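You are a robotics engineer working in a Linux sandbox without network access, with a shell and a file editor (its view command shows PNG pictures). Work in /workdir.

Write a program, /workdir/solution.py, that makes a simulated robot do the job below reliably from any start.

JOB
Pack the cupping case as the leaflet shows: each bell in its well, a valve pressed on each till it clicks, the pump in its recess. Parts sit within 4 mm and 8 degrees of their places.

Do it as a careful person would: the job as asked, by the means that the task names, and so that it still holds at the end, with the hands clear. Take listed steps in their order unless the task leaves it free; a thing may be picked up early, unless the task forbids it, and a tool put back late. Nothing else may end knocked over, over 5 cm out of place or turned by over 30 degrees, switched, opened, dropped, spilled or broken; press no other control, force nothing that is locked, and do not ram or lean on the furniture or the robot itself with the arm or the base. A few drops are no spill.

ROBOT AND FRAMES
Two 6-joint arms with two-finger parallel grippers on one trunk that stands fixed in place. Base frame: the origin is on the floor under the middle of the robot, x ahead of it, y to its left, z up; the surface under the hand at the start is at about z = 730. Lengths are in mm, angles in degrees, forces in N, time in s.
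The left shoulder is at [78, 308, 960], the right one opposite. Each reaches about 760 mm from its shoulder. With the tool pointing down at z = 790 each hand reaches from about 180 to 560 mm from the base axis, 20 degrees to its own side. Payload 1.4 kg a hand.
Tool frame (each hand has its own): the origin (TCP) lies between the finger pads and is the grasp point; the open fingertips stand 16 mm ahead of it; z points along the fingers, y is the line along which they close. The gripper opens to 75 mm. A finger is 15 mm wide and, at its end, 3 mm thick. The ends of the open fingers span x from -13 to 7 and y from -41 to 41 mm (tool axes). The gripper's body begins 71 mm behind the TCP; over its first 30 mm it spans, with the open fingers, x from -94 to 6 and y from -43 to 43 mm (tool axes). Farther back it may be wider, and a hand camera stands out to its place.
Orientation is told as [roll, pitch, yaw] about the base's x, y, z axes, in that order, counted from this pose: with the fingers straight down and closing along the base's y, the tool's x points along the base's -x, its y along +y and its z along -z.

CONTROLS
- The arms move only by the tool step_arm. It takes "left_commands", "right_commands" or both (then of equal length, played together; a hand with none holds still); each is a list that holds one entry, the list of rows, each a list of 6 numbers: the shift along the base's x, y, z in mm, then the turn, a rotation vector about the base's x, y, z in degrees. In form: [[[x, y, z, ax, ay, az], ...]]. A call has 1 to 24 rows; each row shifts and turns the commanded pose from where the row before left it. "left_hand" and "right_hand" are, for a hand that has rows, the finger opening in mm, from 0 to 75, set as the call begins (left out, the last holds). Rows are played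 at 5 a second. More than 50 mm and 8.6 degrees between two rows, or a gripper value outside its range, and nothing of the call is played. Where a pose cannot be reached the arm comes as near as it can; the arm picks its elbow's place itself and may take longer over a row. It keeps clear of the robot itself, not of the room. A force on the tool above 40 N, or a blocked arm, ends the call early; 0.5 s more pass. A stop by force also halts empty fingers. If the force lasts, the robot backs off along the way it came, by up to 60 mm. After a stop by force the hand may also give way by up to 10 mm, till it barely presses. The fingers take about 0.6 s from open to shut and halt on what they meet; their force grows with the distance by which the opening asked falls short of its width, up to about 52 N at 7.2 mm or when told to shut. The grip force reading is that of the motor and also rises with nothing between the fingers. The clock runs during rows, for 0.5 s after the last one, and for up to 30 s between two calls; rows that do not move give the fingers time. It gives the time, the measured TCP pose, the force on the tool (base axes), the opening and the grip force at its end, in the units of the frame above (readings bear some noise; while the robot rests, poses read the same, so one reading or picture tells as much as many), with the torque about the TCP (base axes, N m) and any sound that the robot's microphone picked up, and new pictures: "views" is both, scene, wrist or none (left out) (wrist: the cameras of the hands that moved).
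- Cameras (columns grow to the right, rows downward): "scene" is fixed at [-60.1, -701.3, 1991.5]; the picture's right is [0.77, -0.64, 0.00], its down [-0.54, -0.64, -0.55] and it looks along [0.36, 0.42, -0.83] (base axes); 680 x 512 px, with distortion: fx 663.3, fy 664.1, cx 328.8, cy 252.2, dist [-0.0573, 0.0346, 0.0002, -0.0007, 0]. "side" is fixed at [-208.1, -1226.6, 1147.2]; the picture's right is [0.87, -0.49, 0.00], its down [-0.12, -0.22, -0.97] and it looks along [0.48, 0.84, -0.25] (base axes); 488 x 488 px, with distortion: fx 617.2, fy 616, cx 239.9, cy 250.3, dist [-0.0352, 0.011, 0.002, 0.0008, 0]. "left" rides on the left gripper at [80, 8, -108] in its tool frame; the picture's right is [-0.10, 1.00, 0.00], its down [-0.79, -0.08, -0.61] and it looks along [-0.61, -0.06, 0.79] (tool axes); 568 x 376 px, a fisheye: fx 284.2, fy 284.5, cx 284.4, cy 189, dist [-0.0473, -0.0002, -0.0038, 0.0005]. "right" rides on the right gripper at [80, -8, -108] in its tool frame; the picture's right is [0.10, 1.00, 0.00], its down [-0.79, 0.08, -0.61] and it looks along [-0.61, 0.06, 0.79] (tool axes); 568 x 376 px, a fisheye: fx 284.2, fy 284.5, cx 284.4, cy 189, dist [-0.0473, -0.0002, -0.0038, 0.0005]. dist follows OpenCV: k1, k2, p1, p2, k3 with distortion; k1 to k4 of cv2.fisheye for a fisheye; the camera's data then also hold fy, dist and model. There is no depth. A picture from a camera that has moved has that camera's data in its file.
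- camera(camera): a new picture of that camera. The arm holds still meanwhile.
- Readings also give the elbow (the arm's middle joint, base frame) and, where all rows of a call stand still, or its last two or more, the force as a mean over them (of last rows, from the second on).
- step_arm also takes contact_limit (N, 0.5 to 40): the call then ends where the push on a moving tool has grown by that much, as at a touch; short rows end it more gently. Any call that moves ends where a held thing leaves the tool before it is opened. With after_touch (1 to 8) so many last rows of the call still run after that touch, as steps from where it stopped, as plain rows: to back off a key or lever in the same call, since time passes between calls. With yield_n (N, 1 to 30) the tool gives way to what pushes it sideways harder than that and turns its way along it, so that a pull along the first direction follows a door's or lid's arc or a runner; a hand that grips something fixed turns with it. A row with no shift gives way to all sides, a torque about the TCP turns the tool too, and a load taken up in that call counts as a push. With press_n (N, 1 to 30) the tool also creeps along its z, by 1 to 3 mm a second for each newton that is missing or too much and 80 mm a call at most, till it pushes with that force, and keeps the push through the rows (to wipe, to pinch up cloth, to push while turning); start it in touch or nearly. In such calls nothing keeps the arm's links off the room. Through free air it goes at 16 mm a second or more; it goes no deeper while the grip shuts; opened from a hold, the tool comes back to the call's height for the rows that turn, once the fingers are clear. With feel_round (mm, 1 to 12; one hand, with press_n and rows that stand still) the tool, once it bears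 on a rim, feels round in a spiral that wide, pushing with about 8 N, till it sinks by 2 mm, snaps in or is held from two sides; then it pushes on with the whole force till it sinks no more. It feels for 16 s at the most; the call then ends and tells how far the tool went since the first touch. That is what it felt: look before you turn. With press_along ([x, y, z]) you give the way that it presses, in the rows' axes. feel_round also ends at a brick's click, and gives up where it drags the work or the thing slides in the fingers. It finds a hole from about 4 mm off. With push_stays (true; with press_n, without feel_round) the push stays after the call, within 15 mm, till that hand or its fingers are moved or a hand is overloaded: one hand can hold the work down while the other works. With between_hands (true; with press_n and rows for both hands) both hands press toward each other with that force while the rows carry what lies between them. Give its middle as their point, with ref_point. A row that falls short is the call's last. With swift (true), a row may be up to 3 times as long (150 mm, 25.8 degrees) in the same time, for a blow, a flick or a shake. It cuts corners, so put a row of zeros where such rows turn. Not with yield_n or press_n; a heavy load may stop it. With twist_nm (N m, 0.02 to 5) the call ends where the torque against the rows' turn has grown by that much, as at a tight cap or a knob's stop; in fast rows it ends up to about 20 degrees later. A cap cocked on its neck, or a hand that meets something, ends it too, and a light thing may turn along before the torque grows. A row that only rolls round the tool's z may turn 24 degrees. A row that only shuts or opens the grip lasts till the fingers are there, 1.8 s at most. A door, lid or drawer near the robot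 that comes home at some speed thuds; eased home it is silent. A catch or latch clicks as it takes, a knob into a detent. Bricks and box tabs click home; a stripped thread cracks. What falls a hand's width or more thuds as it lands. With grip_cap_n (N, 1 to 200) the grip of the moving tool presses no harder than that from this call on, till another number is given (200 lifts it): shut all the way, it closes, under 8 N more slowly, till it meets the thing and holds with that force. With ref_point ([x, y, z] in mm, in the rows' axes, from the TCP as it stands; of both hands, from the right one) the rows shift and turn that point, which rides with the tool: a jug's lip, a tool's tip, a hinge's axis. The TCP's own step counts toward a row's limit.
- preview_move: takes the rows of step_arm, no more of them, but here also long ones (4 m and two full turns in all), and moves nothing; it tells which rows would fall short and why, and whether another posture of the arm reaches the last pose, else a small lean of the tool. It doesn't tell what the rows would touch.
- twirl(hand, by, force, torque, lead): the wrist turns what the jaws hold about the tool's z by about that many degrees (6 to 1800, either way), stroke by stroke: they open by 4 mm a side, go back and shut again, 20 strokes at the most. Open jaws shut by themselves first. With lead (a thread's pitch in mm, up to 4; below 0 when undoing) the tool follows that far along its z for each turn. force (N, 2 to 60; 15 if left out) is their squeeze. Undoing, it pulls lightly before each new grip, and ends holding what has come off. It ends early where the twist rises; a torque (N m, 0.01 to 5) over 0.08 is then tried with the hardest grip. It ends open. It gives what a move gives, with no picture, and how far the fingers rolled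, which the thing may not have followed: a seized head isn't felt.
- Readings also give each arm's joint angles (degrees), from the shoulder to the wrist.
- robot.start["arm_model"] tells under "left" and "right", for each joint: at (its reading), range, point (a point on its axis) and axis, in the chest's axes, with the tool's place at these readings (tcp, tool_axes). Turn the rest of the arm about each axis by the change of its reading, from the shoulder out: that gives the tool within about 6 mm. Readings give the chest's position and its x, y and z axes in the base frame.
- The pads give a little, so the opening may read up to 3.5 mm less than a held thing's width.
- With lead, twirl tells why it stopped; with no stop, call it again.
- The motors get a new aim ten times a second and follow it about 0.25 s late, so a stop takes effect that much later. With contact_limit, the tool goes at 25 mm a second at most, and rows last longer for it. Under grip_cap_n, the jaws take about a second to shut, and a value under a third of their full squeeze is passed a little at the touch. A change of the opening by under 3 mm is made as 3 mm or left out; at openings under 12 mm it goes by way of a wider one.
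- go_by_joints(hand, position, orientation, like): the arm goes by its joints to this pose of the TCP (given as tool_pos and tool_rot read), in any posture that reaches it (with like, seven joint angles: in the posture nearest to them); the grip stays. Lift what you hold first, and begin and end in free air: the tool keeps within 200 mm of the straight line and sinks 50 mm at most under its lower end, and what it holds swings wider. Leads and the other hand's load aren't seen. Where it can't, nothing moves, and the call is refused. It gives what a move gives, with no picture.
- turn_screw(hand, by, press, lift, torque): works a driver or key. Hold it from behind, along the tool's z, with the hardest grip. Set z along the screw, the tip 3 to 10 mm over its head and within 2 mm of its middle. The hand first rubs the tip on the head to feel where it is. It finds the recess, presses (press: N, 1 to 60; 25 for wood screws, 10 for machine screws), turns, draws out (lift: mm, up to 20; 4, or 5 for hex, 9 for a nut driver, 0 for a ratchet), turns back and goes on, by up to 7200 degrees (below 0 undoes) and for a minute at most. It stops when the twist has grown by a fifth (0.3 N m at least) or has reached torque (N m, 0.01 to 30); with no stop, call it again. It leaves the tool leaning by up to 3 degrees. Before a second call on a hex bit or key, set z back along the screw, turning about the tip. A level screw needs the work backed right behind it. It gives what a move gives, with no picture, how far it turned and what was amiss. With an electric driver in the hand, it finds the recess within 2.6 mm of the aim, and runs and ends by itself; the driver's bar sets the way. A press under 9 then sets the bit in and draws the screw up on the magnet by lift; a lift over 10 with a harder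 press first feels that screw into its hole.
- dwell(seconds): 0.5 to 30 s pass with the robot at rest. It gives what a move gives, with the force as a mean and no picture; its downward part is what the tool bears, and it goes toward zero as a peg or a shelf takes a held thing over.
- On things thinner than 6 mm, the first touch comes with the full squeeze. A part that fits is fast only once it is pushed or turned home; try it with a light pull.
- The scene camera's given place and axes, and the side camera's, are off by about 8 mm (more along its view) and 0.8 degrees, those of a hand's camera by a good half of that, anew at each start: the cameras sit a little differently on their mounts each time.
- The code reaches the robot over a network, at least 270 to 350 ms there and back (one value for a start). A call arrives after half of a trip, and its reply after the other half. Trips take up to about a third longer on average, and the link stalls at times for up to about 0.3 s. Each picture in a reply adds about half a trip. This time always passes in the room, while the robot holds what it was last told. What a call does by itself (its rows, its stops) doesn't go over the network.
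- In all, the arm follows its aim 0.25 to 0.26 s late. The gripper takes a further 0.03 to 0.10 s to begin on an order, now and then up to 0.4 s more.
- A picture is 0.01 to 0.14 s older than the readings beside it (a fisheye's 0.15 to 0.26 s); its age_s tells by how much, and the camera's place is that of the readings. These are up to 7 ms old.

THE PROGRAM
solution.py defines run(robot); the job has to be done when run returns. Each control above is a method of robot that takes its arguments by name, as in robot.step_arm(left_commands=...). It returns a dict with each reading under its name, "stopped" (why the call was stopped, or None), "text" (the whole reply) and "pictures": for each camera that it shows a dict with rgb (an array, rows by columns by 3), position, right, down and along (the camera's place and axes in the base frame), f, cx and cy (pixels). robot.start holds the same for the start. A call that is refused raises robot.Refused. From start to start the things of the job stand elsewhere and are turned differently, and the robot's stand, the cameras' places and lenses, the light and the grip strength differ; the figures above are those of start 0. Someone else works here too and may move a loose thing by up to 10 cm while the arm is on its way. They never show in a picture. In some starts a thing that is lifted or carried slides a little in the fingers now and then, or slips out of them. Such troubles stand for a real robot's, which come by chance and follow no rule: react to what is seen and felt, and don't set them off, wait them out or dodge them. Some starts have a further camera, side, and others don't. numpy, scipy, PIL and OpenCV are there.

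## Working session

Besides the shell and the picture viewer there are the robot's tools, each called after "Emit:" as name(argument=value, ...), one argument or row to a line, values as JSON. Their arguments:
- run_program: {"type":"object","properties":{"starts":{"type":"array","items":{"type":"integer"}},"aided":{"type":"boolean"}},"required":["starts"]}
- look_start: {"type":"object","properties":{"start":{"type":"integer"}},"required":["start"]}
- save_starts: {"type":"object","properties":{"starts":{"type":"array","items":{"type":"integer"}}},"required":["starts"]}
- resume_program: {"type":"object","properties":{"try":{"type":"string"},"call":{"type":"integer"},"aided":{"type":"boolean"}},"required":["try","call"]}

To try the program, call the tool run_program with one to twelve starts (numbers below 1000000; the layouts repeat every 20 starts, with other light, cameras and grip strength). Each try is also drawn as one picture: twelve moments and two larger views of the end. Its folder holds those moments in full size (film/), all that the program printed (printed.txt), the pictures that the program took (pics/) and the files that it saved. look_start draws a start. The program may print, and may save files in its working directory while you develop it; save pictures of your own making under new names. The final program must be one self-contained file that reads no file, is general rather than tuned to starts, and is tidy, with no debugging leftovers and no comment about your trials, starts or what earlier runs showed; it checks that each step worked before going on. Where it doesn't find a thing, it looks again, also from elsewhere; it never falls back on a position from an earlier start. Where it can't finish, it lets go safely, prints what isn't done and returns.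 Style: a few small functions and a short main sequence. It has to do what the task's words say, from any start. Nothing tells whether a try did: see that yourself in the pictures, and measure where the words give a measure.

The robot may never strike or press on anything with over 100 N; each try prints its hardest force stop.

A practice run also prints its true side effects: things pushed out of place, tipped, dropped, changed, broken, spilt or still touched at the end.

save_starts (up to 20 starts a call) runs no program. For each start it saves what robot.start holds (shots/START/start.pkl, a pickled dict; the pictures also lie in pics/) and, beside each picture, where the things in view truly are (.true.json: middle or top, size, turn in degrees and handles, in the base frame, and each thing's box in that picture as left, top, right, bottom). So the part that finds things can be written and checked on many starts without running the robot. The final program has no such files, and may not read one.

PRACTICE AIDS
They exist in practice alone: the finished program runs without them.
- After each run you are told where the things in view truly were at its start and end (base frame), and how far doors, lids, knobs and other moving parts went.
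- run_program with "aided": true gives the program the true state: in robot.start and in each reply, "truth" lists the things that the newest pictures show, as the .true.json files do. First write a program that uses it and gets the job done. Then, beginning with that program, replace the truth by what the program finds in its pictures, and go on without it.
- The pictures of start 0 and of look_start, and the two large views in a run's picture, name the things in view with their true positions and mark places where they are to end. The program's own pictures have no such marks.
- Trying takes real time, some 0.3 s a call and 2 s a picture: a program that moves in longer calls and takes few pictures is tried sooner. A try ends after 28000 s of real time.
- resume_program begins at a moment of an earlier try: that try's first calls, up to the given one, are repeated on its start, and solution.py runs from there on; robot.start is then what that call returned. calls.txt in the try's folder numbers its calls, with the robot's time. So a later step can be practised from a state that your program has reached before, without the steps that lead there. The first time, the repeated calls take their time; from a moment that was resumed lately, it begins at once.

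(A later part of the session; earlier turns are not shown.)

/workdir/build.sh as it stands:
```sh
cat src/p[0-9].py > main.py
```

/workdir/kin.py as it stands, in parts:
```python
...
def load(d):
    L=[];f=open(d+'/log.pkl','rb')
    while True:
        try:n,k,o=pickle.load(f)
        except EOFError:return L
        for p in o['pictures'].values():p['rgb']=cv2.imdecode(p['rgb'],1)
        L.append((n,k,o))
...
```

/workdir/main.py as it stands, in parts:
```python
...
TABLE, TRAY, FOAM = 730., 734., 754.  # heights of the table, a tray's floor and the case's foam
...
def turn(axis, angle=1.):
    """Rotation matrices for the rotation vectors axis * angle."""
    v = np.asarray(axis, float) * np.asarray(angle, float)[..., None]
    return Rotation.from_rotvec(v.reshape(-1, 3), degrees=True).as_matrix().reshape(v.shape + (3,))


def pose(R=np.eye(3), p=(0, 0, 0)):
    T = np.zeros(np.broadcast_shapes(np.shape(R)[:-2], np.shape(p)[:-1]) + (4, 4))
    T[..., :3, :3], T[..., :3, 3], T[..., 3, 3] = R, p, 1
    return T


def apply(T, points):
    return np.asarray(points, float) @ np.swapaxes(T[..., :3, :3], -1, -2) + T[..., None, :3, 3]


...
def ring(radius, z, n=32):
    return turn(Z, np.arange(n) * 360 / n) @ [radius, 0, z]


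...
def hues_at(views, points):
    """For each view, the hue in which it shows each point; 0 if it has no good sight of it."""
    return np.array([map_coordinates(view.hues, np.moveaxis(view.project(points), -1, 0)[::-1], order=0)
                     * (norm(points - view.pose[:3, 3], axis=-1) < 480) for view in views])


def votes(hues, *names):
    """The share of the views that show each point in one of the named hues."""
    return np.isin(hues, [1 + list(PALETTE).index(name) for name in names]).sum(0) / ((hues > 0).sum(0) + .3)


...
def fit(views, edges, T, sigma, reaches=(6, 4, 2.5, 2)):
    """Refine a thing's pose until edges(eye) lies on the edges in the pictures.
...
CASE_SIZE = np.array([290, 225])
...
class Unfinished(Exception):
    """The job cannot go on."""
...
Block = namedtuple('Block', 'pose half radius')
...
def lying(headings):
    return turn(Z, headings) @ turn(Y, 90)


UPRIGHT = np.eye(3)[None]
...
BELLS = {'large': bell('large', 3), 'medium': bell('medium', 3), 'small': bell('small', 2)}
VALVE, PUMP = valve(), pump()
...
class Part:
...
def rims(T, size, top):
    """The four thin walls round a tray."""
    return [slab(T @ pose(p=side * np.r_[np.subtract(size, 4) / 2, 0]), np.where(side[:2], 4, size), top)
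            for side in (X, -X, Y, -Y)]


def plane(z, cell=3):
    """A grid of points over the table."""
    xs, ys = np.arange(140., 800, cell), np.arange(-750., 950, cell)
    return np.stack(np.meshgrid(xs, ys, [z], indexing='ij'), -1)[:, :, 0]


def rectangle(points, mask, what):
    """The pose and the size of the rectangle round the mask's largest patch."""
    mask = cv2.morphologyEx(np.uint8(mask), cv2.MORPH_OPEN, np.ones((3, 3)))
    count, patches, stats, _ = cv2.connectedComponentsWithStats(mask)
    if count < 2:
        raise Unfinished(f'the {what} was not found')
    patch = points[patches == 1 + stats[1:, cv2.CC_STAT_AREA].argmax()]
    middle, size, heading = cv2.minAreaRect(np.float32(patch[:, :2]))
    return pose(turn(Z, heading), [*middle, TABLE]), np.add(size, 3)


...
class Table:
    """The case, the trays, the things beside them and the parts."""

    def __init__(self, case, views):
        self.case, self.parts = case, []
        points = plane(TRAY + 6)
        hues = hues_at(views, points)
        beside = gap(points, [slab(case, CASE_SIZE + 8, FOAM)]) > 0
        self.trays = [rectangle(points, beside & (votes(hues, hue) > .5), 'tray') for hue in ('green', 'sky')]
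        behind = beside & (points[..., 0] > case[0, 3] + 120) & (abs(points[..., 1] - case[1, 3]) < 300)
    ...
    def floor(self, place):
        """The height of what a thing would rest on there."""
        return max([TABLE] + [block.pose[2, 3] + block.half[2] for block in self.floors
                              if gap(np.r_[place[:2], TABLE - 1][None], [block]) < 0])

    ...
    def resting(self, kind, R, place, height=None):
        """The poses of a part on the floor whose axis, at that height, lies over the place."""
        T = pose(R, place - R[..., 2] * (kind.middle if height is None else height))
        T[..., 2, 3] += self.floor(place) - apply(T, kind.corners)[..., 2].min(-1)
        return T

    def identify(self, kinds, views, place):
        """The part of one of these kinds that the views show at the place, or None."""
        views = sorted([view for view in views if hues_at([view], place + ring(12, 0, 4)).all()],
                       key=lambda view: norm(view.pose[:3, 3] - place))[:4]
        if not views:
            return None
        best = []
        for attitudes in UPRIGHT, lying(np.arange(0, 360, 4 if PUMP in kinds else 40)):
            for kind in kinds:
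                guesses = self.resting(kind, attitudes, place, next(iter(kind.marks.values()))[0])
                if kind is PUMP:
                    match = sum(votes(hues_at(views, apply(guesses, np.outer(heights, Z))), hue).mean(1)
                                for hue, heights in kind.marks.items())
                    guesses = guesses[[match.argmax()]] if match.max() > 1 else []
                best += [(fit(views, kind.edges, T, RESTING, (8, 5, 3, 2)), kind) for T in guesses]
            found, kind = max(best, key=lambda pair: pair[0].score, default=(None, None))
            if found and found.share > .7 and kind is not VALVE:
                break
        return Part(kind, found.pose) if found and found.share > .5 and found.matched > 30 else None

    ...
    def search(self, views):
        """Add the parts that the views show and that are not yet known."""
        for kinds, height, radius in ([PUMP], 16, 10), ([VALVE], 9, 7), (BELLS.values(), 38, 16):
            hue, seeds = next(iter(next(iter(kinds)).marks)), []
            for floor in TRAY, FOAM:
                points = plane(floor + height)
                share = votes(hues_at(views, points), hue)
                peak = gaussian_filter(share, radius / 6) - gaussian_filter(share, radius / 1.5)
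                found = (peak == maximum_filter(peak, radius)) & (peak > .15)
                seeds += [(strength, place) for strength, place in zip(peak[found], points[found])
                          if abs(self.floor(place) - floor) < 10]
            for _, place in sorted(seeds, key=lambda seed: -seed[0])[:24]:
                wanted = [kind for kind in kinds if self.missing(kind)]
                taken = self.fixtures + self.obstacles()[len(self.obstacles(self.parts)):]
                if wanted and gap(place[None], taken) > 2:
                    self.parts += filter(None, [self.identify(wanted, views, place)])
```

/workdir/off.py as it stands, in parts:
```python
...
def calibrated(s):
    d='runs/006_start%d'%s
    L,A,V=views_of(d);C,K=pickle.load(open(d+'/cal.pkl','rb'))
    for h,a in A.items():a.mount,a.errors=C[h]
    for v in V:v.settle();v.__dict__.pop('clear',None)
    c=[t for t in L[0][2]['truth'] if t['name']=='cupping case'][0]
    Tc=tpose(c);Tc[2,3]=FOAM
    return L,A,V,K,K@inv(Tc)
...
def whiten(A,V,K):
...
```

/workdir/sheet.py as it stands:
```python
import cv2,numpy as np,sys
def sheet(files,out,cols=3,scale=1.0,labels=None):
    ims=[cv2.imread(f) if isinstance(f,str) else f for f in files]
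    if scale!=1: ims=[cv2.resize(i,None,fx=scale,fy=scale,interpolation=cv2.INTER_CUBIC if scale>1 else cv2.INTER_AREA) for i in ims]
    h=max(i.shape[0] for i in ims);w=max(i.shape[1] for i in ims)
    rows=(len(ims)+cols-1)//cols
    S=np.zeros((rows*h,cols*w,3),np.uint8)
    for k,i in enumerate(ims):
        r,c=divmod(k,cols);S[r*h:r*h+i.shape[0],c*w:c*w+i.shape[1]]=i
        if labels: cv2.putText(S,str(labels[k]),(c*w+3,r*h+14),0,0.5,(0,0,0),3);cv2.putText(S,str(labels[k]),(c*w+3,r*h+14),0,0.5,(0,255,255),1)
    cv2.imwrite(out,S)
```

```bash
cd /workdir; cat dev.py kin.py off.py t2.py; ls runs shots | head -80
```

```text
import sys; sys.path.insert(0,'/workdir')
from main import *
import kin,pickle
np.set_printoptions(precision=2,suppress=True,linewidth=170)
def jgo(a,T,**k):
    q=a.joints(T);n=int(abs(q-a.q).max()/3.5)+2
    return a.follow(np.linspace(a.q,q,n)[1:],**k)
def polar(a,az,r,z,l):
    return aim(a.base*[1,1,0]+turn(Z,a.inward*az)@[r,0,z],a.inward*az,l)
def quickcal(robot,sides=('left','right')):
    A=[Arm(robot,h) for h in ('left','right')];S=[];V=[]
    for a in A:jgo(a,polar(a,-35,230,960,0))
    for a in A:
        if a.side not in sides:continue
        vs=[]
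        for v in ((-35,230,960,0),(-28,400,950,8),(0,400,950,8),(0,210,960,0),(40,250,960,0),(30,400,950,8)):
            jgo(a,polar(a,*v));vs.append(a.look())
        find_mount(a,vs)
        for v in vs:v.settle();v.__dict__.pop('clear',None)
        s=[(v,f) for v in vs[3:] for f in [search_case(v)] if f]
        c=max(s,key=lambda x:x[1].matched)[1].pose[:3,3];b=c-a.base;y=np.degrees(np.arctan2(b[1],b[0]));u=turn(Z,y)
        for dx,dy,z,yaw,l,ro in ((-40,60,860,-50,0,0),(-20,0,850,-80,20,0),(-60,-60,860,-20,25,12),(0,0,850,0,10,-12),(-20,-60,860,50,0,0),(-20,0,850,80,-20,0)):
            for back in range(0,300,10):
                T=aim(np.r_[c[:2],z]+u@[dx-back,dy,0],y+yaw,l,ro)
                if kin.ok(a.side,T,6):break
            jgo(a,T);v=a.look();vs.append(v);f=search_case(v)
            if f:s.append((v,f))
        jgo(a,polar(a,-35,230,960,0));S+=s;V+=vs
    K=calibrate([a for a in A if a.side in sides],S)
    for v in V:v.settle()
    return A,K,V
def say(a,m=''):
    o,h=a.reply,a.side
    print(m,o['t'],a.tool[:3,3],'F',o[h+'_ft_force'],'w',o[h+'_gripper_width'],o[h+'_grasp_force'],o['stopped'],[l for l in o['text'].split('\n') if not l.startswith(('left_','right_','t:','chest')) and 'allow a turn' not in l and l])
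import numpy as np, cv2, pickle
from scipy.spatial.transform import Rotation as Rot
np.set_printoptions(precision=2,suppress=True,linewidth=170)
DOWN=np.diag([-1.,1.,-1.])
inv=np.linalg.inv
def rpy(r,p,y): return Rot.from_euler('xyz',[r,p,y],degrees=True).as_matrix()@DOWN
def pose(R,p):
    T=np.eye(4);T[:3,:3]=R;T[:3,3]=p;return T
def rv(v): return Rot.from_rotvec(np.asarray(v,float),degrees=True).as_matrix()
def se3(v): return pose(rv(v[3:]),v[:3])
def log6(T): return np.r_[T[:3,3],Rot.from_matrix(T[:3,:3]).as_rotvec(degrees=True)]
BASE={'left':np.array([60.,300,960]),'right':np.array([60.,-300,960])}
OFF=np.array([[0,0,0],[20,0,0],[0,0,264],[245,0,60],[0,0,-74],[0,0,0],[-44,0,-166.3]])
AX=np.eye(3)[[2,1,1,1,0,2]]
LO=np.array([-140,-88,-88,-178,-88,-118.]);HI=np.array([140,118,85,-2,88,118.])
def frames(h,a):
    T=pose(np.eye(3),BASE[h]);F=[]
    for k in range(6):
        T=T@pose(rv(AX[k]*a[k]),OFF[k]);F.append(T)
    F.append(T@pose(DOWN,OFF[6]));return F
def fk(h,a): return frames(h,a)[-1]
def ik(h,T):
    M=T[:3,:3]@DOWN;W=T[:3,3]-M@OFF[6]-BASE[h]
    a1=np.arctan2(W[1],W[0]);M=rv([0,0,-np.degrees(a1)])@M
    a5=-np.arcsin(M[1,2]);f=np.arctan2(M[0,2],M[2,2]);a6=np.arctan2(M[1,0],M[1,1])
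    r=np.hypot(W[0],W[1])-20+74*np.sin(f);z=W[2]+74*np.cos(f)
    l1,l2=264,np.hypot(245,60);d=np.hypot(r,z)
    c=(d*d-l1*l1-l2*l2)/(2*l1*l2)
    if abs(c)>1: return None
    e=np.arccos(c);a2=np.arctan2(r,z)-np.arctan2(l2*np.sin(e),l1+l2*c);a3=e-np.arctan2(245,60)
    return np.degrees([a1,a2,a3,f-a2-a3,a5,a6])
def ok(h,T,m=3):
    a=ik(h,T)
    return a is not None and (a>LO+m).all() and (a<HI-m).all() and a[2]>-76.2+18
def tool(o,h): return pose(rpy(*o[h+'_tool_rot']),o[h+'_tool_pos'])
def lean(p,yaw,pitch,roll=0):
    return pose(rv([0,0,yaw])@rv([0,-pitch,0])@rv([roll,0,0])@DOWN,p)
def campose(pic):
    R=np.array([pic['right'],pic['down'],pic['along']],float).T
    u,_,v=np.linalg.svd(R);return pose(u@v,pic['position'])
class Log:
    def __init__(s,robot):
        s.r=robot;s.start=robot.start;s.Refused=robot.Refused;s.f=open('log.pkl','wb');s.put('start',{},robot.start)
    def put(s,n,k,o):
        o=dict(o);o['pictures']={c:dict(p,rgb=cv2.imencode('.png',p['rgb'])[1]) for c,p in (o.get('pictures') or {}).items()}
        pickle.dump((n,k,o),s.f);s.f.flush()
    def __getattr__(s,n):
        def f(**k):
            o=getattr(s.r,n)(**k);s.put(n,k,o);return o
        return f
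def load(d):
    L=[];f=open(d+'/log.pkl','rb')
    while True:
        try:n,k,o=pickle.load(f)
        except EOFError:return L
        for p in o['pictures'].values():p['rgb']=cv2.imdecode(p['rgb'],1)
        L.append((n,k,o))
class Arm:
    def __init__(s,robot,h):
        s.r=robot;s.h=h;s.o=robot.start;s.T=tool(s.o,h)
    def path(s,Ts,settle=2,hand=None,**k):
        rows=[];P=s.T
        for T in Ts:
            rows.append(list(np.r_[T[:3,3]-P[:3,3],Rot.from_matrix(T[:3,:3]@P[:3,:3].T).as_rotvec(degrees=True)]));P=T
        rows+=[[0.]*6]*settle
        while rows:
            a={s.h+'_commands':[rows[:24]]};rows=rows[24:]
            if hand is not None:a[s.h+'_hand']=hand
            kk=dict(k)
            if rows: kk.pop('views',None)
            s.o=s.r.step_arm(**a,**kk);s.T=tool(s.o,s.h)
            if s.o['stopped']: print('STOPPED',s.o['stopped']);break
        return s.o
    def go(s,T,step=35,**k):
        a,b=ik(s.h,s.T),ik(s.h,T)
        for n in range(1,99):
            Ts=[s.T]+[fk(s.h,a+(b-a)*(i+1)/n) for i in range(n)]
            if all(np.linalg.norm(d[:3])<step and np.linalg.norm(d[3:])<8 for d in (log6(inv(A)@B) for A,B in zip(Ts,Ts[1:]))):break
        return s.path(Ts[1:],**k)
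    def line(s,T,step=20,**k):
        d=T[:3,3]-s.T[:3,3];w=Rot.from_matrix(T[:3,:3]@s.T[:3,:3].T).as_rotvec(degrees=True)
        n=int(max(1,np.ceil(np.linalg.norm(d)/step),np.ceil(np.linalg.norm(w)/6)))
        return s.path([pose(rv(w*(i+1)/n)@s.T[:3,:3],s.T[:3,3]+d*(i+1)/n) for i in range(n)],**k)
    def say(s,m=''):
        o,h=s.o,s.h;print(m,o['t'],o[h+'_tool_pos'],o[h+'_tool_rot'],'F',o[h+'_ft_force'],'w',o[h+'_gripper_width'],o[h+'_grasp_force'],o['stopped'],[l for l in o['text'].split('\n') if not l.startswith(('left_','right_','t:','chest')) and 'allow a turn' not in l])
"""offline helpers"""
from main import *
import kin,pickle,glob,os
from sheet import sheet
np.set_printoptions(precision=2,suppress=True,linewidth=170)
class FakeArm:
    def __init__(s,side,o):
        s.side=side;s.base=kin.BASE[side];s.errors=NO_ERRORS;s.play=np.zeros(6);s.white=np.ones(3);s.q=None
        s.mount=inv(kin.tool(o,side))@kin.campose(o['pictures'][side]);s.read(o)
    def read(s,o):
        q=inverse(s.base,kin.tool(o,s.side))
        if s.q is not None:s.play=np.clip(s.play+(q-s.q)/.2,-1,1)
        s.q=q;s.width=o[s.side+'_gripper_width']
def views_of(d):
    L=kin.load(d);A={h:FakeArm(h,L[0][2]) for h in ('left','right')};V=[]
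    for i,(n,k,o) in enumerate(L[1:],1):
        for h,a in A.items():
            if h+'_tool_pos' in o: a.read(o)
            if h in o['pictures']:
                v=View(a,o['pictures'][h]);v.truth=o.get('truth');v.i=i;V.append(v)
    return L,A,V
def tpose(t):
    return pose(turn(Z,t['yaw']),t['centre'])
def calibrated(s):
    d='runs/006_start%d'%s
    L,A,V=views_of(d);C,K=pickle.load(open(d+'/cal.pkl','rb'))
    for h,a in A.items():a.mount,a.errors=C[h]
    for v in V:v.settle();v.__dict__.pop('clear',None)
    c=[t for t in L[0][2]['truth'] if t['name']=='cupping case'][0]
    Tc=tpose(c);Tc[2,3]=FOAM
    return L,A,V,K,K@inv(Tc)
def crop(v,p,r=45,k=4,pts=None,img=None):
    c=v.project(np.asarray(p,float));im=v.picture['rgb'][...,::-1] if img is None else img
    M=np.array([[k,0,(r-c[0])*k],[0,k,(r-c[1])*k]],float)
    o=cv2.warpAffine(im,M,(2*r*k,2*r*k),flags=cv2.INTER_CUBIC)
    if pts is not None:
        for u in v.project(pts):
            cv2.circle(o,tuple(np.int32((u*k+M[:,2])*16).tolist()),16,(0,0,255),-1,cv2.LINE_AA,4)
    return o
def whiten(A,V,K):
    P=apply(K,np.c_[np.stack(grid([-70,0,70],[37,-36]),1),np.zeros(6)])
    for a in A.values():
        c=[]
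        for v in V:
            if v.arm is a:
                u=v.project(P);ok=sample(np.float32(v.clear),u)>.99
                c+=list(np.stack([sample(np.float32(v.picture['rgb'][...,k]),u) for k in range(3)],1)[ok])
        c=np.array(c);c=c/c.mean(1,keepdims=True);a.white=np.median(c,0)
    for v in V:v.__dict__.pop('maps',None)
def top(v,z,cell=3):
    xs,ys=np.arange(780,100,-cell),np.arange(800,-700,-cell)
    g=np.stack(np.meshgrid(xs,ys,[z],indexing='ij'),-1)[:,:,0].astype(float)
    u=np.float32(v.project(g));im=np.float32(v.picture['rgb'])/np.float32(v.arm.white);im[~v.clear]=np.nan
    return cv2.remap(im,u[...,0],u[...,1],cv2.INTER_LINEAR,borderValue=(np.nan,)*3)
def drawtop(W,views,extra=None):
    import warnings;warnings.simplefilter('ignore')
    im=np.uint8(np.clip(np.nan_to_num(np.nanmedian([top(v,742,2) for v in views],0)),0,255))[...,::-1].copy()
    px=lambda P:np.int32(np.c_[(800-P[:,1])/2,(780-P[:,0])/2]*16)
    for b in W.obstacles(W.parts):
        c=apply(b.pose,np.array([[1,1,0],[1,-1,0],[-1,-1,0],[-1,1,0]])*(b.half+b.radius));cv2.polylines(im,[px(c)],True,(0,0,255),1,cv2.LINE_AA,4)
    for p in W.parts:
        for pc in p.kind.pieces:cv2.polylines(im,[cv2.convexHull(px(apply(p.pose,pc.corners)))],True,(255,0,255) if p.packed else (0,0,0),1,cv2.LINE_AA,4)
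    return im
from off import *
import time
ims=[]
for s in (2,5,8,13,14,17):
    L,A,V,K,G=calibrated(s);whiten(A,V,K)
    sv=[v for h in A for k,v in enumerate([v for v in V if v.arm.side==h][:13]) if k!=10]
    t0=time.time();W=Table(K,sv);t1=time.time();W.search(sv)
    print(s,round(t1-t0,1),round(time.time()-t1,1),[t[1] for t in W.trays],[W.missing(k) for k in (*BELLS.values(),VALVE,PUMP)])
    out=[]
    for t in sv[8].truth+sv[-1].truth:
        if 'case' in t['name']:continue
        p=apply(G,[t['centre']])[0];c=lambda q:q.pose[:3,3]+q.pose[:3,2]*t['size'][2]/2*(q.kind is not PUMP)
        q=min(W.parts,key=lambda q:norm(c(q)-p))
        if norm(c(q)-p)>5 or q.kind.name.split()[0] not in t['name'] or (q.kind is not PUMP and abs(abs(q.pose[2,2])-(t['tilt']<45))>.1):print('   BAD',t['name'],q.kind.name,c(q)-p)
    ims.append(drawtop(W,sv))
sheet(ims,'v/a.png',2)
runs:
002_start1
003_start0
004_start0
004_start16
004_start9
005_start1
005_start12
005_start7
006_start13
006_start14
006_start17
006_start2
006_start5
006_start8
007_start0
007_start2
008_start17

shots:
0
1
10
11
12
13
14
15
16
17
18
19
2
3
4
5
6
7
8
9
```

View /workdir/start0/pics/000_scene.png

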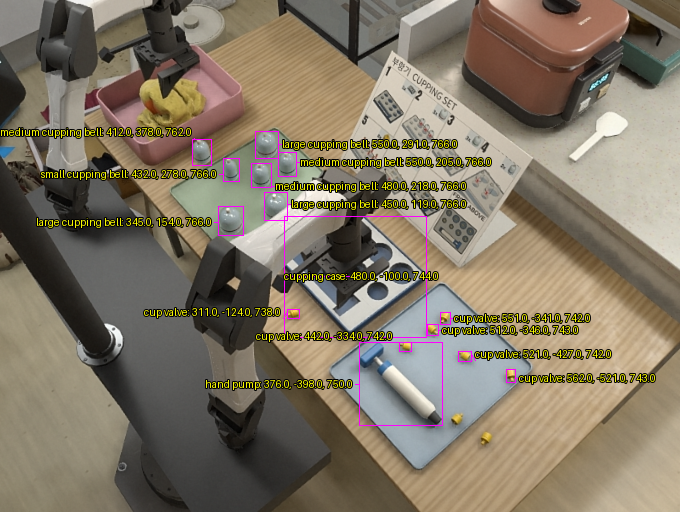

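View /workdir/v/a.png

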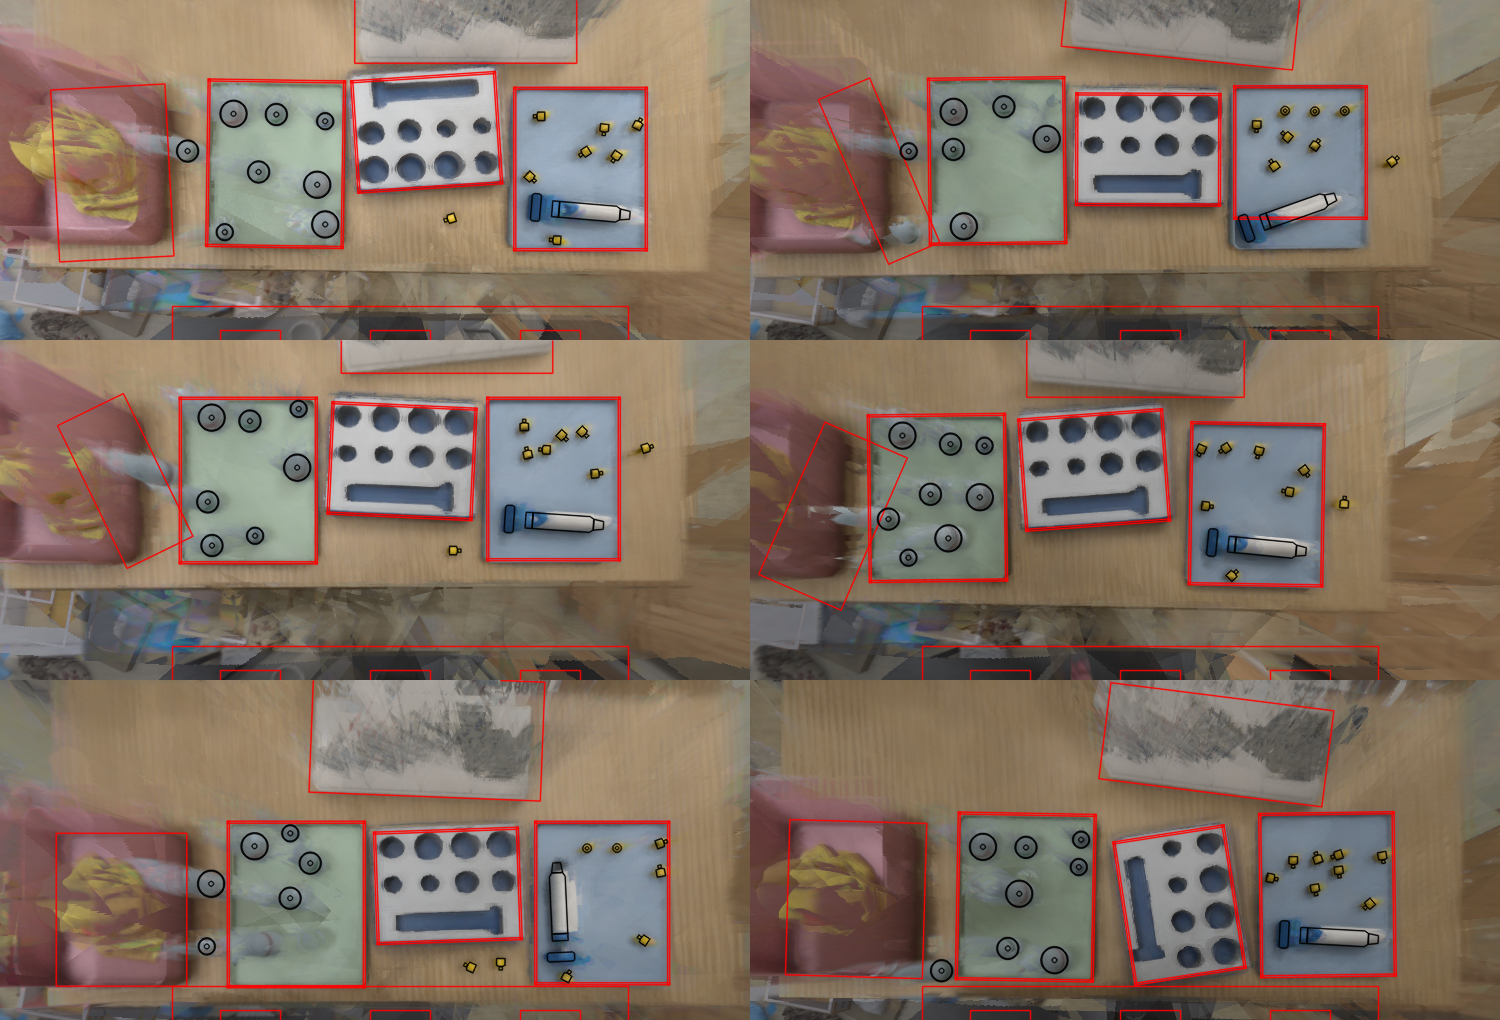

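```bash
cd /workdir; cat t1.py plot.py sheet.py; python3 - <<'E'
import json,glob
for s in (0,5,8):
    f=sorted(glob.glob(f'shots/{s}/pics/*scene*true.json'))
    d=json.load(open(f[0]))
    print(type(d))
    for t in (d if isinstance(d,list) else d['things']):print({k:v for k,v in t.items() if k!='box'})
    break
E
```

```text
from off import *
import time
M=pickle.load(open('mount.pkl','rb'))
for d in sorted(glob.glob('runs/006_start*')):
    L,A,V=views_of(d);s=int(d.split('start')[1]);t0=time.time()
    sv={h:[v for v in V if v.arm is a] for h,a in A.items()}
    for h,a in A.items():
        a.width=sv[h][0].width;find_mount(a,sv[h][:6]);print(s,h,between(M[s,h],a.mount))
    for v in V:v.settle();v.__dict__.pop('clear',None)
    S=[]
    for h in A:
        f=[search_case(v) for v in sv[h][:13]]
        print('   ',[x and (x.matched,round(x.share,2)) for x in f]);S+=[(v,x) for v,x in zip(sv[h],f) if x]
    t1=time.time();K=calibrate(list(A.values()),S)
    c=[t for t in L[0][2]['truth'] if t['name']=='cupping case'][0]
    print('   case',between(tpose(c),K),t1-t0,time.time()-t1)
    pickle.dump(({h:(a.mount,a.errors) for h,a in A.items()},K),open(d+'/cal.pkl','wb'))
import cv2,numpy as np
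def plot(series,w=560,h=260,title=''):
    im=np.full((h,w,3),255,np.uint8);allv=np.concatenate([np.ravel(s) for s in series]);lo,hi=np.nanmin(allv),np.nanmax(allv);hi+=1e-6
    for s,c in zip(series,[(0,0,220),(220,0,0),(0,160,0),(0,0,0),(200,0,200),(0,160,200)]):
        p=np.c_[np.linspace(30,w-5,len(s)),h-10-(np.array(s)-lo)/(hi-lo)*(h-30)]
        cv2.polylines(im,[np.int32(p*16)],False,c,1,cv2.LINE_AA,4)
        for q in p:cv2.circle(im,tuple(np.int32(q).tolist()),1,c,-1)
    cv2.putText(im,'%s  %.2f..%.2f'%(title,lo,hi),(5,14),0,.5,(0,0,0));return im
import cv2,numpy as np,sys
def sheet(files,out,cols=3,scale=1.0,labels=None):
    ims=[cv2.imread(f) if isinstance(f,str) else f for f in files]
    if scale!=1: ims=[cv2.resize(i,None,fx=scale,fy=scale,interpolation=cv2.INTER_CUBIC if scale>1 else cv2.INTER_AREA) for i in ims]
    h=max(i.shape[0] for i in ims);w=max(i.shape[1] for i in ims)
    rows=(len(ims)+cols-1)//cols
    S=np.zeros((rows*h,cols*w,3),np.uint8)
    for k,i in enumerate(ims):
        r,c=divmod(k,cols);S[r*h:r*h+i.shape[0],c*w:c*w+i.shape[1]]=i
        if labels: cv2.putText(S,str(labels[k]),(c*w+3,r*h+14),0,0.5,(0,0,0),3);cv2.putText(S,str(labels[k]),(c*w+3,r*h+14),0,0.5,(0,255,255),1)
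    cv2.imwrite(out,S)
<class 'dict'>
{'name': 'cupping case', 'centre': [480.0, -100.0, 744.0], 'size': [290.0, 225.0, 28.0], 'yaw': -90.0, 'tilt': 0, 'foot_top_z': [730.0, 758.0]}
{'name': 'medium cupping bell', 'centre': [480.0, 218.0, 766.0], 'size': [44.0, 44.0, 64.0], 'yaw': -10.0, 'tilt': 0, 'foot_top_z': [734.0, 798.0]}
{'name': 'large cupping bell', 'centre': [345.0, 154.0, 766.0], 'size': [54.0, 54.0, 64.0], 'yaw': 147.0, 'tilt': 0, 'foot_top_z': [734.0, 798.0]}
{'name': 'large cupping bell', 'centre': [550.0, 291.0, 766.0], 'size': [54.0, 54.0, 64.0], 'yaw': 0.0, 'tilt': 0, 'foot_top_z': [734.0, 798.0]}
{'name': 'large cupping bell', 'centre': [450.0, 119.0, 766.0], 'size': [54.0, 54.0, 64.0], 'yaw': 0.0, 'tilt': 0, 'foot_top_z': [734.0, 798.0]}
{'name': 'small cupping bell', 'centre': [548.0, 93.0, 766.0], 'size': [34.0, 34.0, 64.0], 'yaw': -124.0, 'tilt': 0, 'foot_top_z': [734.0, 798.0]}
{'name': 'small cupping bell', 'centre': [432.0, 278.0, 766.0], 'size': [34.0, 34.0, 64.0], 'yaw': -17.0, 'tilt': 0, 'foot_top_z': [734.0, 798.0]}
{'name': 'medium cupping bell', 'centre': [550.0, 205.0, 766.0], 'size': [44.0, 44.0, 64.0], 'yaw': 0.0, 'tilt': 0, 'foot_top_z': [734.0, 798.0]}
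{'name': 'medium cupping bell', 'centre': [412.0, 378.0, 762.0], 'size': [44.0, 44.0, 64.0], 'yaw': -72.0, 'tilt': 0, 'foot_top_z': [730.0, 794.0]}
{'name': 'hand pump', 'centre': [376.0, -398.0, 750.0], 'size': [198.0, 56.0, 32.0], 'yaw': 92.0, 'tilt': 0, 'foot_top_z': [734.0, 766.0]}
{'name': 'cup valve', 'centre': [551.0, -341.0, 742.0], 'size': [17.0, 17.0, 23.0], 'yaw': -69.0, 'tilt': 90, 'foot_top_z': [732.0, 752.0]}
{'name': 'cup valve', 'centre': [442.0, -334.0, 742.0], 'size': [17.0, 17.0, 23.0], 'yaw': -146.0, 'tilt': 90, 'foot_top_z': [732.0, 752.0]}
{'name': 'cup valve', 'centre': [521.0, -427.0, 742.0], 'size': [17.0, 17.0, 23.0], 'yaw': -167.0, 'tilt': 90, 'foot_top_z': [732.0, 752.0]}
{'name': 'cup valve', 'centre': [562.0, -521.0, 743.0], 'size': [17.0, 17.0, 23.0], 'yaw': 145.0, 'tilt': 90, 'foot_top_z': [733.0, 753.0]}
{'name': 'cup valve', 'centre': [311.0, -124.0, 738.0], 'size': [17.0, 17.0, 23.0], 'yaw': 160.0, 'tilt': 90, 'foot_top_z': [730.0, 747.0]}
{'name': 'cup valve', 'centre': [512.0, -346.0, 743.0], 'size': [17.0, 17.0, 23.0], 'yaw': -178.0, 'tilt': 90, 'foot_top_z': [733.0, 753.0]}
```

```bash
cd /workdir; cat > t3.py <<'E'
from off import *
ims=[]
for s in (2,5,8,13,14,17):
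    L,A,V,K,G=calibrated(s);whiten(A,V,K)
    sv=[v for h in A for k,v in enumerate([v for v in V if v.arm.side==h][:13]) if k!=10]
    P=plane(815);h=hues_at(sv,P)
    a=votes(h,'pink','yellow');b=votes(h,'wood','green','sky');n=(h>0).sum(0)/8
    im=np.uint8(np.clip(np.dstack([n*0,b,a])*255,0,255))[::-1,::-1][:,:250]
    m=np.uint8((a>.4)&(b<.1))[::-1,::-1][:,:250]*255
    im=np.hstack([im,np.dstack([m]*3)])
    ims.append(im)
sheet(ims,'v/a.png',3)
E
python3 t3.py
```

```text
(no output)
```

View /workdir/v/a.png

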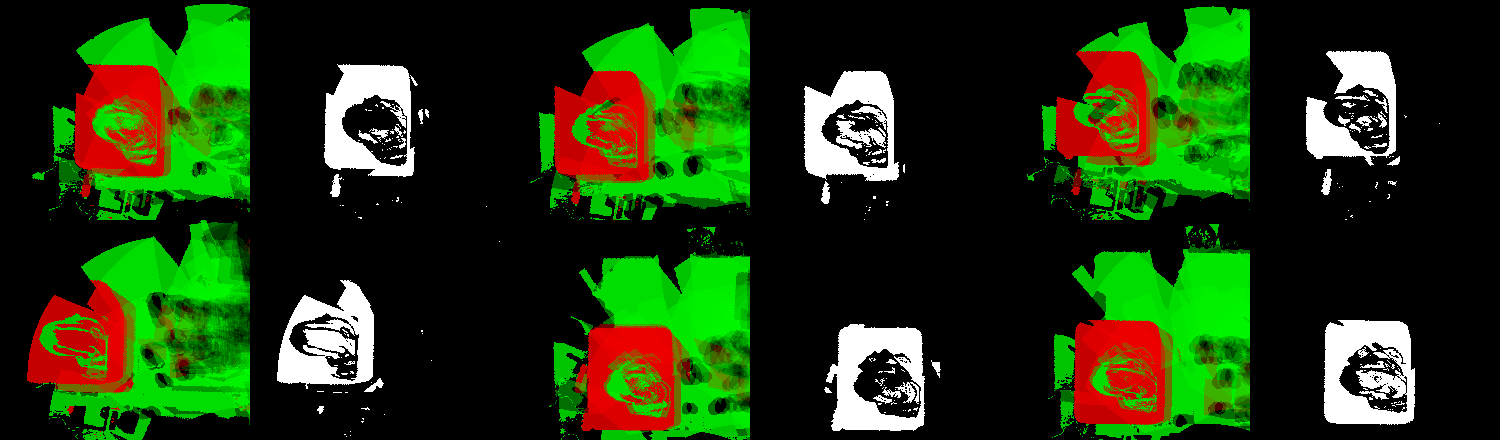

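```bash
cd /workdir; cat > src/p5.py <<'E'


# ---------------------------------------------------------------- the table and what is on it

def gap(points, blocks):
    """The distance of each point from the nearest block, up to 25."""
    nearest = np.full(points.shape[:-1], 25.)
    flat = points.reshape(-1, 3)
    low, high = flat.min(0, initial=np.inf), flat.max(0, initial=-np.inf)
    for block in blocks:
        middle, R = block.pose[:3, 3], block.pose[:3, :3]
        reach = abs(R) @ block.half + block.radius + 25
        if (low < middle + reach).all() and (high > middle - reach).all():
            near = np.all([abs(points[..., k] - middle[k]) < reach[k] for k in range(3)], 0)
            beyond = abs((points[near] - middle) @ R) - block.half
            distance = norm(np.maximum(beyond, 0), axis=-1) + np.minimum(beyond.max(-1), 0) - block.radius
            nearest[near] = np.minimum(nearest[near], distance)
    return nearest


def slab(T, size, top):
    """An upright block with the place and heading of T."""
    return Block(pose(T[:3, :3], [*T[:2, 3], top - 200]), np.r_[np.divide(size, 2), 200], 0)


def rims(T, size, top):
    """The four thin walls round a tray."""
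    return [slab(T @ pose(p=side * np.r_[np.subtract(size, 4) / 2, 0]), np.where(side[:2], 4, size), top)
            for side in (X, -X, Y, -Y)]


def plane(z, cell=3):
    """A grid of points over the table."""
    xs, ys = np.arange(140., 800, cell), np.arange(-750., 950, cell)
    return np.stack(np.meshgrid(xs, ys, [z], indexing='ij'), -1)[:, :, 0]


def largest_patch(mask, what):
    mask = cv2.morphologyEx(np.uint8(mask), cv2.MORPH_OPEN, np.ones((3, 3)))
    bridged = cv2.morphologyEx(mask, cv2.MORPH_CLOSE, np.ones((15, 15)))
    count, patches, stats, _ = cv2.connectedComponentsWithStats(bridged)
    if count < 2:
        raise Unfinished(f'the {what} was not found')
    return patches == 1 + stats[1:, cv2.CC_STAT_AREA].argmax()


def rectangle(points):
    """The pose and the size of the smallest rectangle round the points."""
    middle, size, heading = cv2.minAreaRect(np.float32(points[:, :2]))
    if size[0] < size[1]:
        size, heading = size[::-1], heading + 90
    return pose(turn(Z, heading), [*middle, TABLE]), np.add(size, 3)


def find_basin(views):
    """A block that begins at the basin's rim on the side of the trays."""
    points = plane(TABLE + 85)
    patch = largest_patch(votes(hues_at(views, points), 'pink', 'yellow') > .7, 'basin')
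    rows = patch.sum(1) > 15
    rim = np.percentile(points[0, patch[rows].argmax(1), 1], 20) - 3
    xs = points[rows, 0, 0]
    return slab(pose(p=[xs.mean(), rim + 140, 0]), (np.ptp(xs) + 20, 280), TABLE + 92)


TRAY_SIZE = np.array([336, 276])
RESTING = [5, 5, 1, .2, .2, 12]  # how far a part's guessed pose on a floor may be off
OWN_BODY = [Block(pose(p=[40, 0, 821]), np.array([122, 450, 36]), 6),
            *[Block(pose(p=[60, y, 900]), 90 * Z, 60) for y in (-300, 0, 300)]]


class Table:
    """The case, the trays, the things beside them and the parts."""

    def __init__(self, case, views):
        self.case, self.parts = case, []
        points = plane(TRAY + 6)
        hues = hues_at(views, points)
        beside = gap(points, [slab(case, CASE_SIZE + 8, FOAM)]) > 0
        self.trays = [rectangle(points[largest_patch(beside & (votes(hues, hue) > .5), 'tray')])[0]
                      for hue in ('green', 'sky')]
        behind = beside & (points[..., 0] > case[0, 3] + 120) & (abs(points[..., 1] - case[1, 3]) < 300)
        leaflet = rectangle(points[largest_patch(behind & (votes(hues, 'white') > .5), 'leaflet')])
        self.fixtures = [slab(*leaflet, TABLE + 300), find_basin(views)]

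    @property
    def floors(self):
        return [slab(pose(), (3000, 3000), TABLE), *[slab(tray, TRAY_SIZE, TRAY) for tray in self.trays],
                slab(self.case, CASE_SIZE, FOAM)]

    def floor(self, place):
        """The height of what a thing would rest on there."""
        return max(block.pose[2, 3] + block.half[2] for block in self.floors
                   if gap(np.r_[place[:2], TABLE - 1][None], [block]) < 0)

    def bulk(self, but=()):
        return [block._replace(pose=part.pose @ block.pose)
                for part in self.parts if part not in but for block in part.kind.blocks]

    def obstacles(self, but=()):
        walls = [wall for tray in self.trays for wall in rims(tray, TRAY_SIZE, TRAY + 9)]
        return self.fixtures + walls + rims(self.case, CASE_SIZE, FOAM + 4) + self.bulk(but)

    def resting(self, kind, R, place, height=None):
        """The poses of a part on the floor whose axis, at that height, lies over the place."""
        T = pose(R, place - R[..., 2] * (kind.middle if height is None else height))
        T[..., 2, 3] += self.floor(place) - apply(T, kind.corners)[..., 2].min(-1)
        return T

    def identify(self, kinds, views, place):
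        """The part of one of these kinds that the views show at the place, or None."""
        views = sorted([view for view in views if hues_at([view], place + ring(12, 0, 4)).all()],
                       key=lambda view: norm(view.pose[:3, 3] - place))[:4]
        if not views:
            return None
        best = []
        for attitudes in UPRIGHT, lying(np.arange(0, 360, 4 if PUMP in kinds else 40)):
            for kind in kinds:
                guesses = self.resting(kind, attitudes, place, next(iter(kind.marks.values()))[0])
                if kind is PUMP:
                    match = sum(votes(hues_at(views, apply(guesses, np.outer(heights, Z))), hue).mean(1)
                                for hue, heights in kind.marks.items())
                    guesses = guesses[[match.argmax()]] if match.max() > 1 else []
                best += [(fit(views, kind.edges, T, RESTING, (8, 5, 3, 2)), kind) for T in guesses]
            found, kind = max(best, key=lambda pair: pair[0].score, default=(None, None))
            if found and found.share > .7 and kind is not VALVE:
                break
        return Part(kind, found.pose) if found and found.share > .5 and found.matched > 30 else None

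    def missing(self, kind):
        return kind.count - sum(part.kind is kind for part in self.parts)

    def search(self, views):
        """Add the parts that the views show and that are not yet known."""
        for kinds, height, radius in ([PUMP], 16, 10), ([VALVE], 9, 7), ([*BELLS.values()], 38, 16):
            if not any(map(self.missing, kinds)):
                continue
            seeds = []
            for floor in TRAY, FOAM:
                points = plane(floor + height)
                share = votes(hues_at(views, points), next(iter(kinds[0].marks)))
                peak = gaussian_filter(share, radius / 6) - gaussian_filter(share, radius / 1.5)
                found = (peak == maximum_filter(peak, radius)) & (peak > .15)
                seeds += [(strength, place) for strength, place in zip(peak[found], points[found])
                          if abs(self.floor(place) - floor) < 10]
            for _, place in sorted(seeds, key=lambda seed: -seed[0])[:24]:
                wanted = [kind for kind in kinds if self.missing(kind)]
                if wanted and gap(place[None], OWN_BODY + self.fixtures + self.bulk()) > 2:
                    self.parts += filter(None, [self.identify(wanted, views, place)])
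E
sh build.sh; sed -i 's/,\[t\[1\] for t in W.trays\]//' t2.py; python3 t2.py
```

```text
2 0.9 5.0 [0, 0, 0, 0, 0]
   BAD medium cupping bell medium bell [-4.44 -0.64  2.54]
   BAD medium cupping bell medium bell [-4.44 -0.64  2.54]
5 0.8 9.1 [0, 0, 1, 0, 0]
   BAD small cupping bell large bell [-70.37  14.8    0.14]
   BAD small cupping bell medium bell [ 7.49 59.52  1.26]
8 0.9 4.9 [0, 0, 0, 0, 0]
13 0.8 8.5 [0, 0, 0, 0, 0]
14 0.9 13.9 [1, 1, 0, 0, 0]
   BAD medium cupping bell medium bell [85.23 43.27  0.4 ]
   BAD large cupping bell medium bell [ 91.16 -51.73   0.4 ]
   BAD medium cupping bell medium bell [ 8.25 72.33  0.4 ]
   BAD large cupping bell medium bell [ 91.16 -51.73   0.4 ]
17 0.8 6.2 [0, 0, 0, 0, 0]
```

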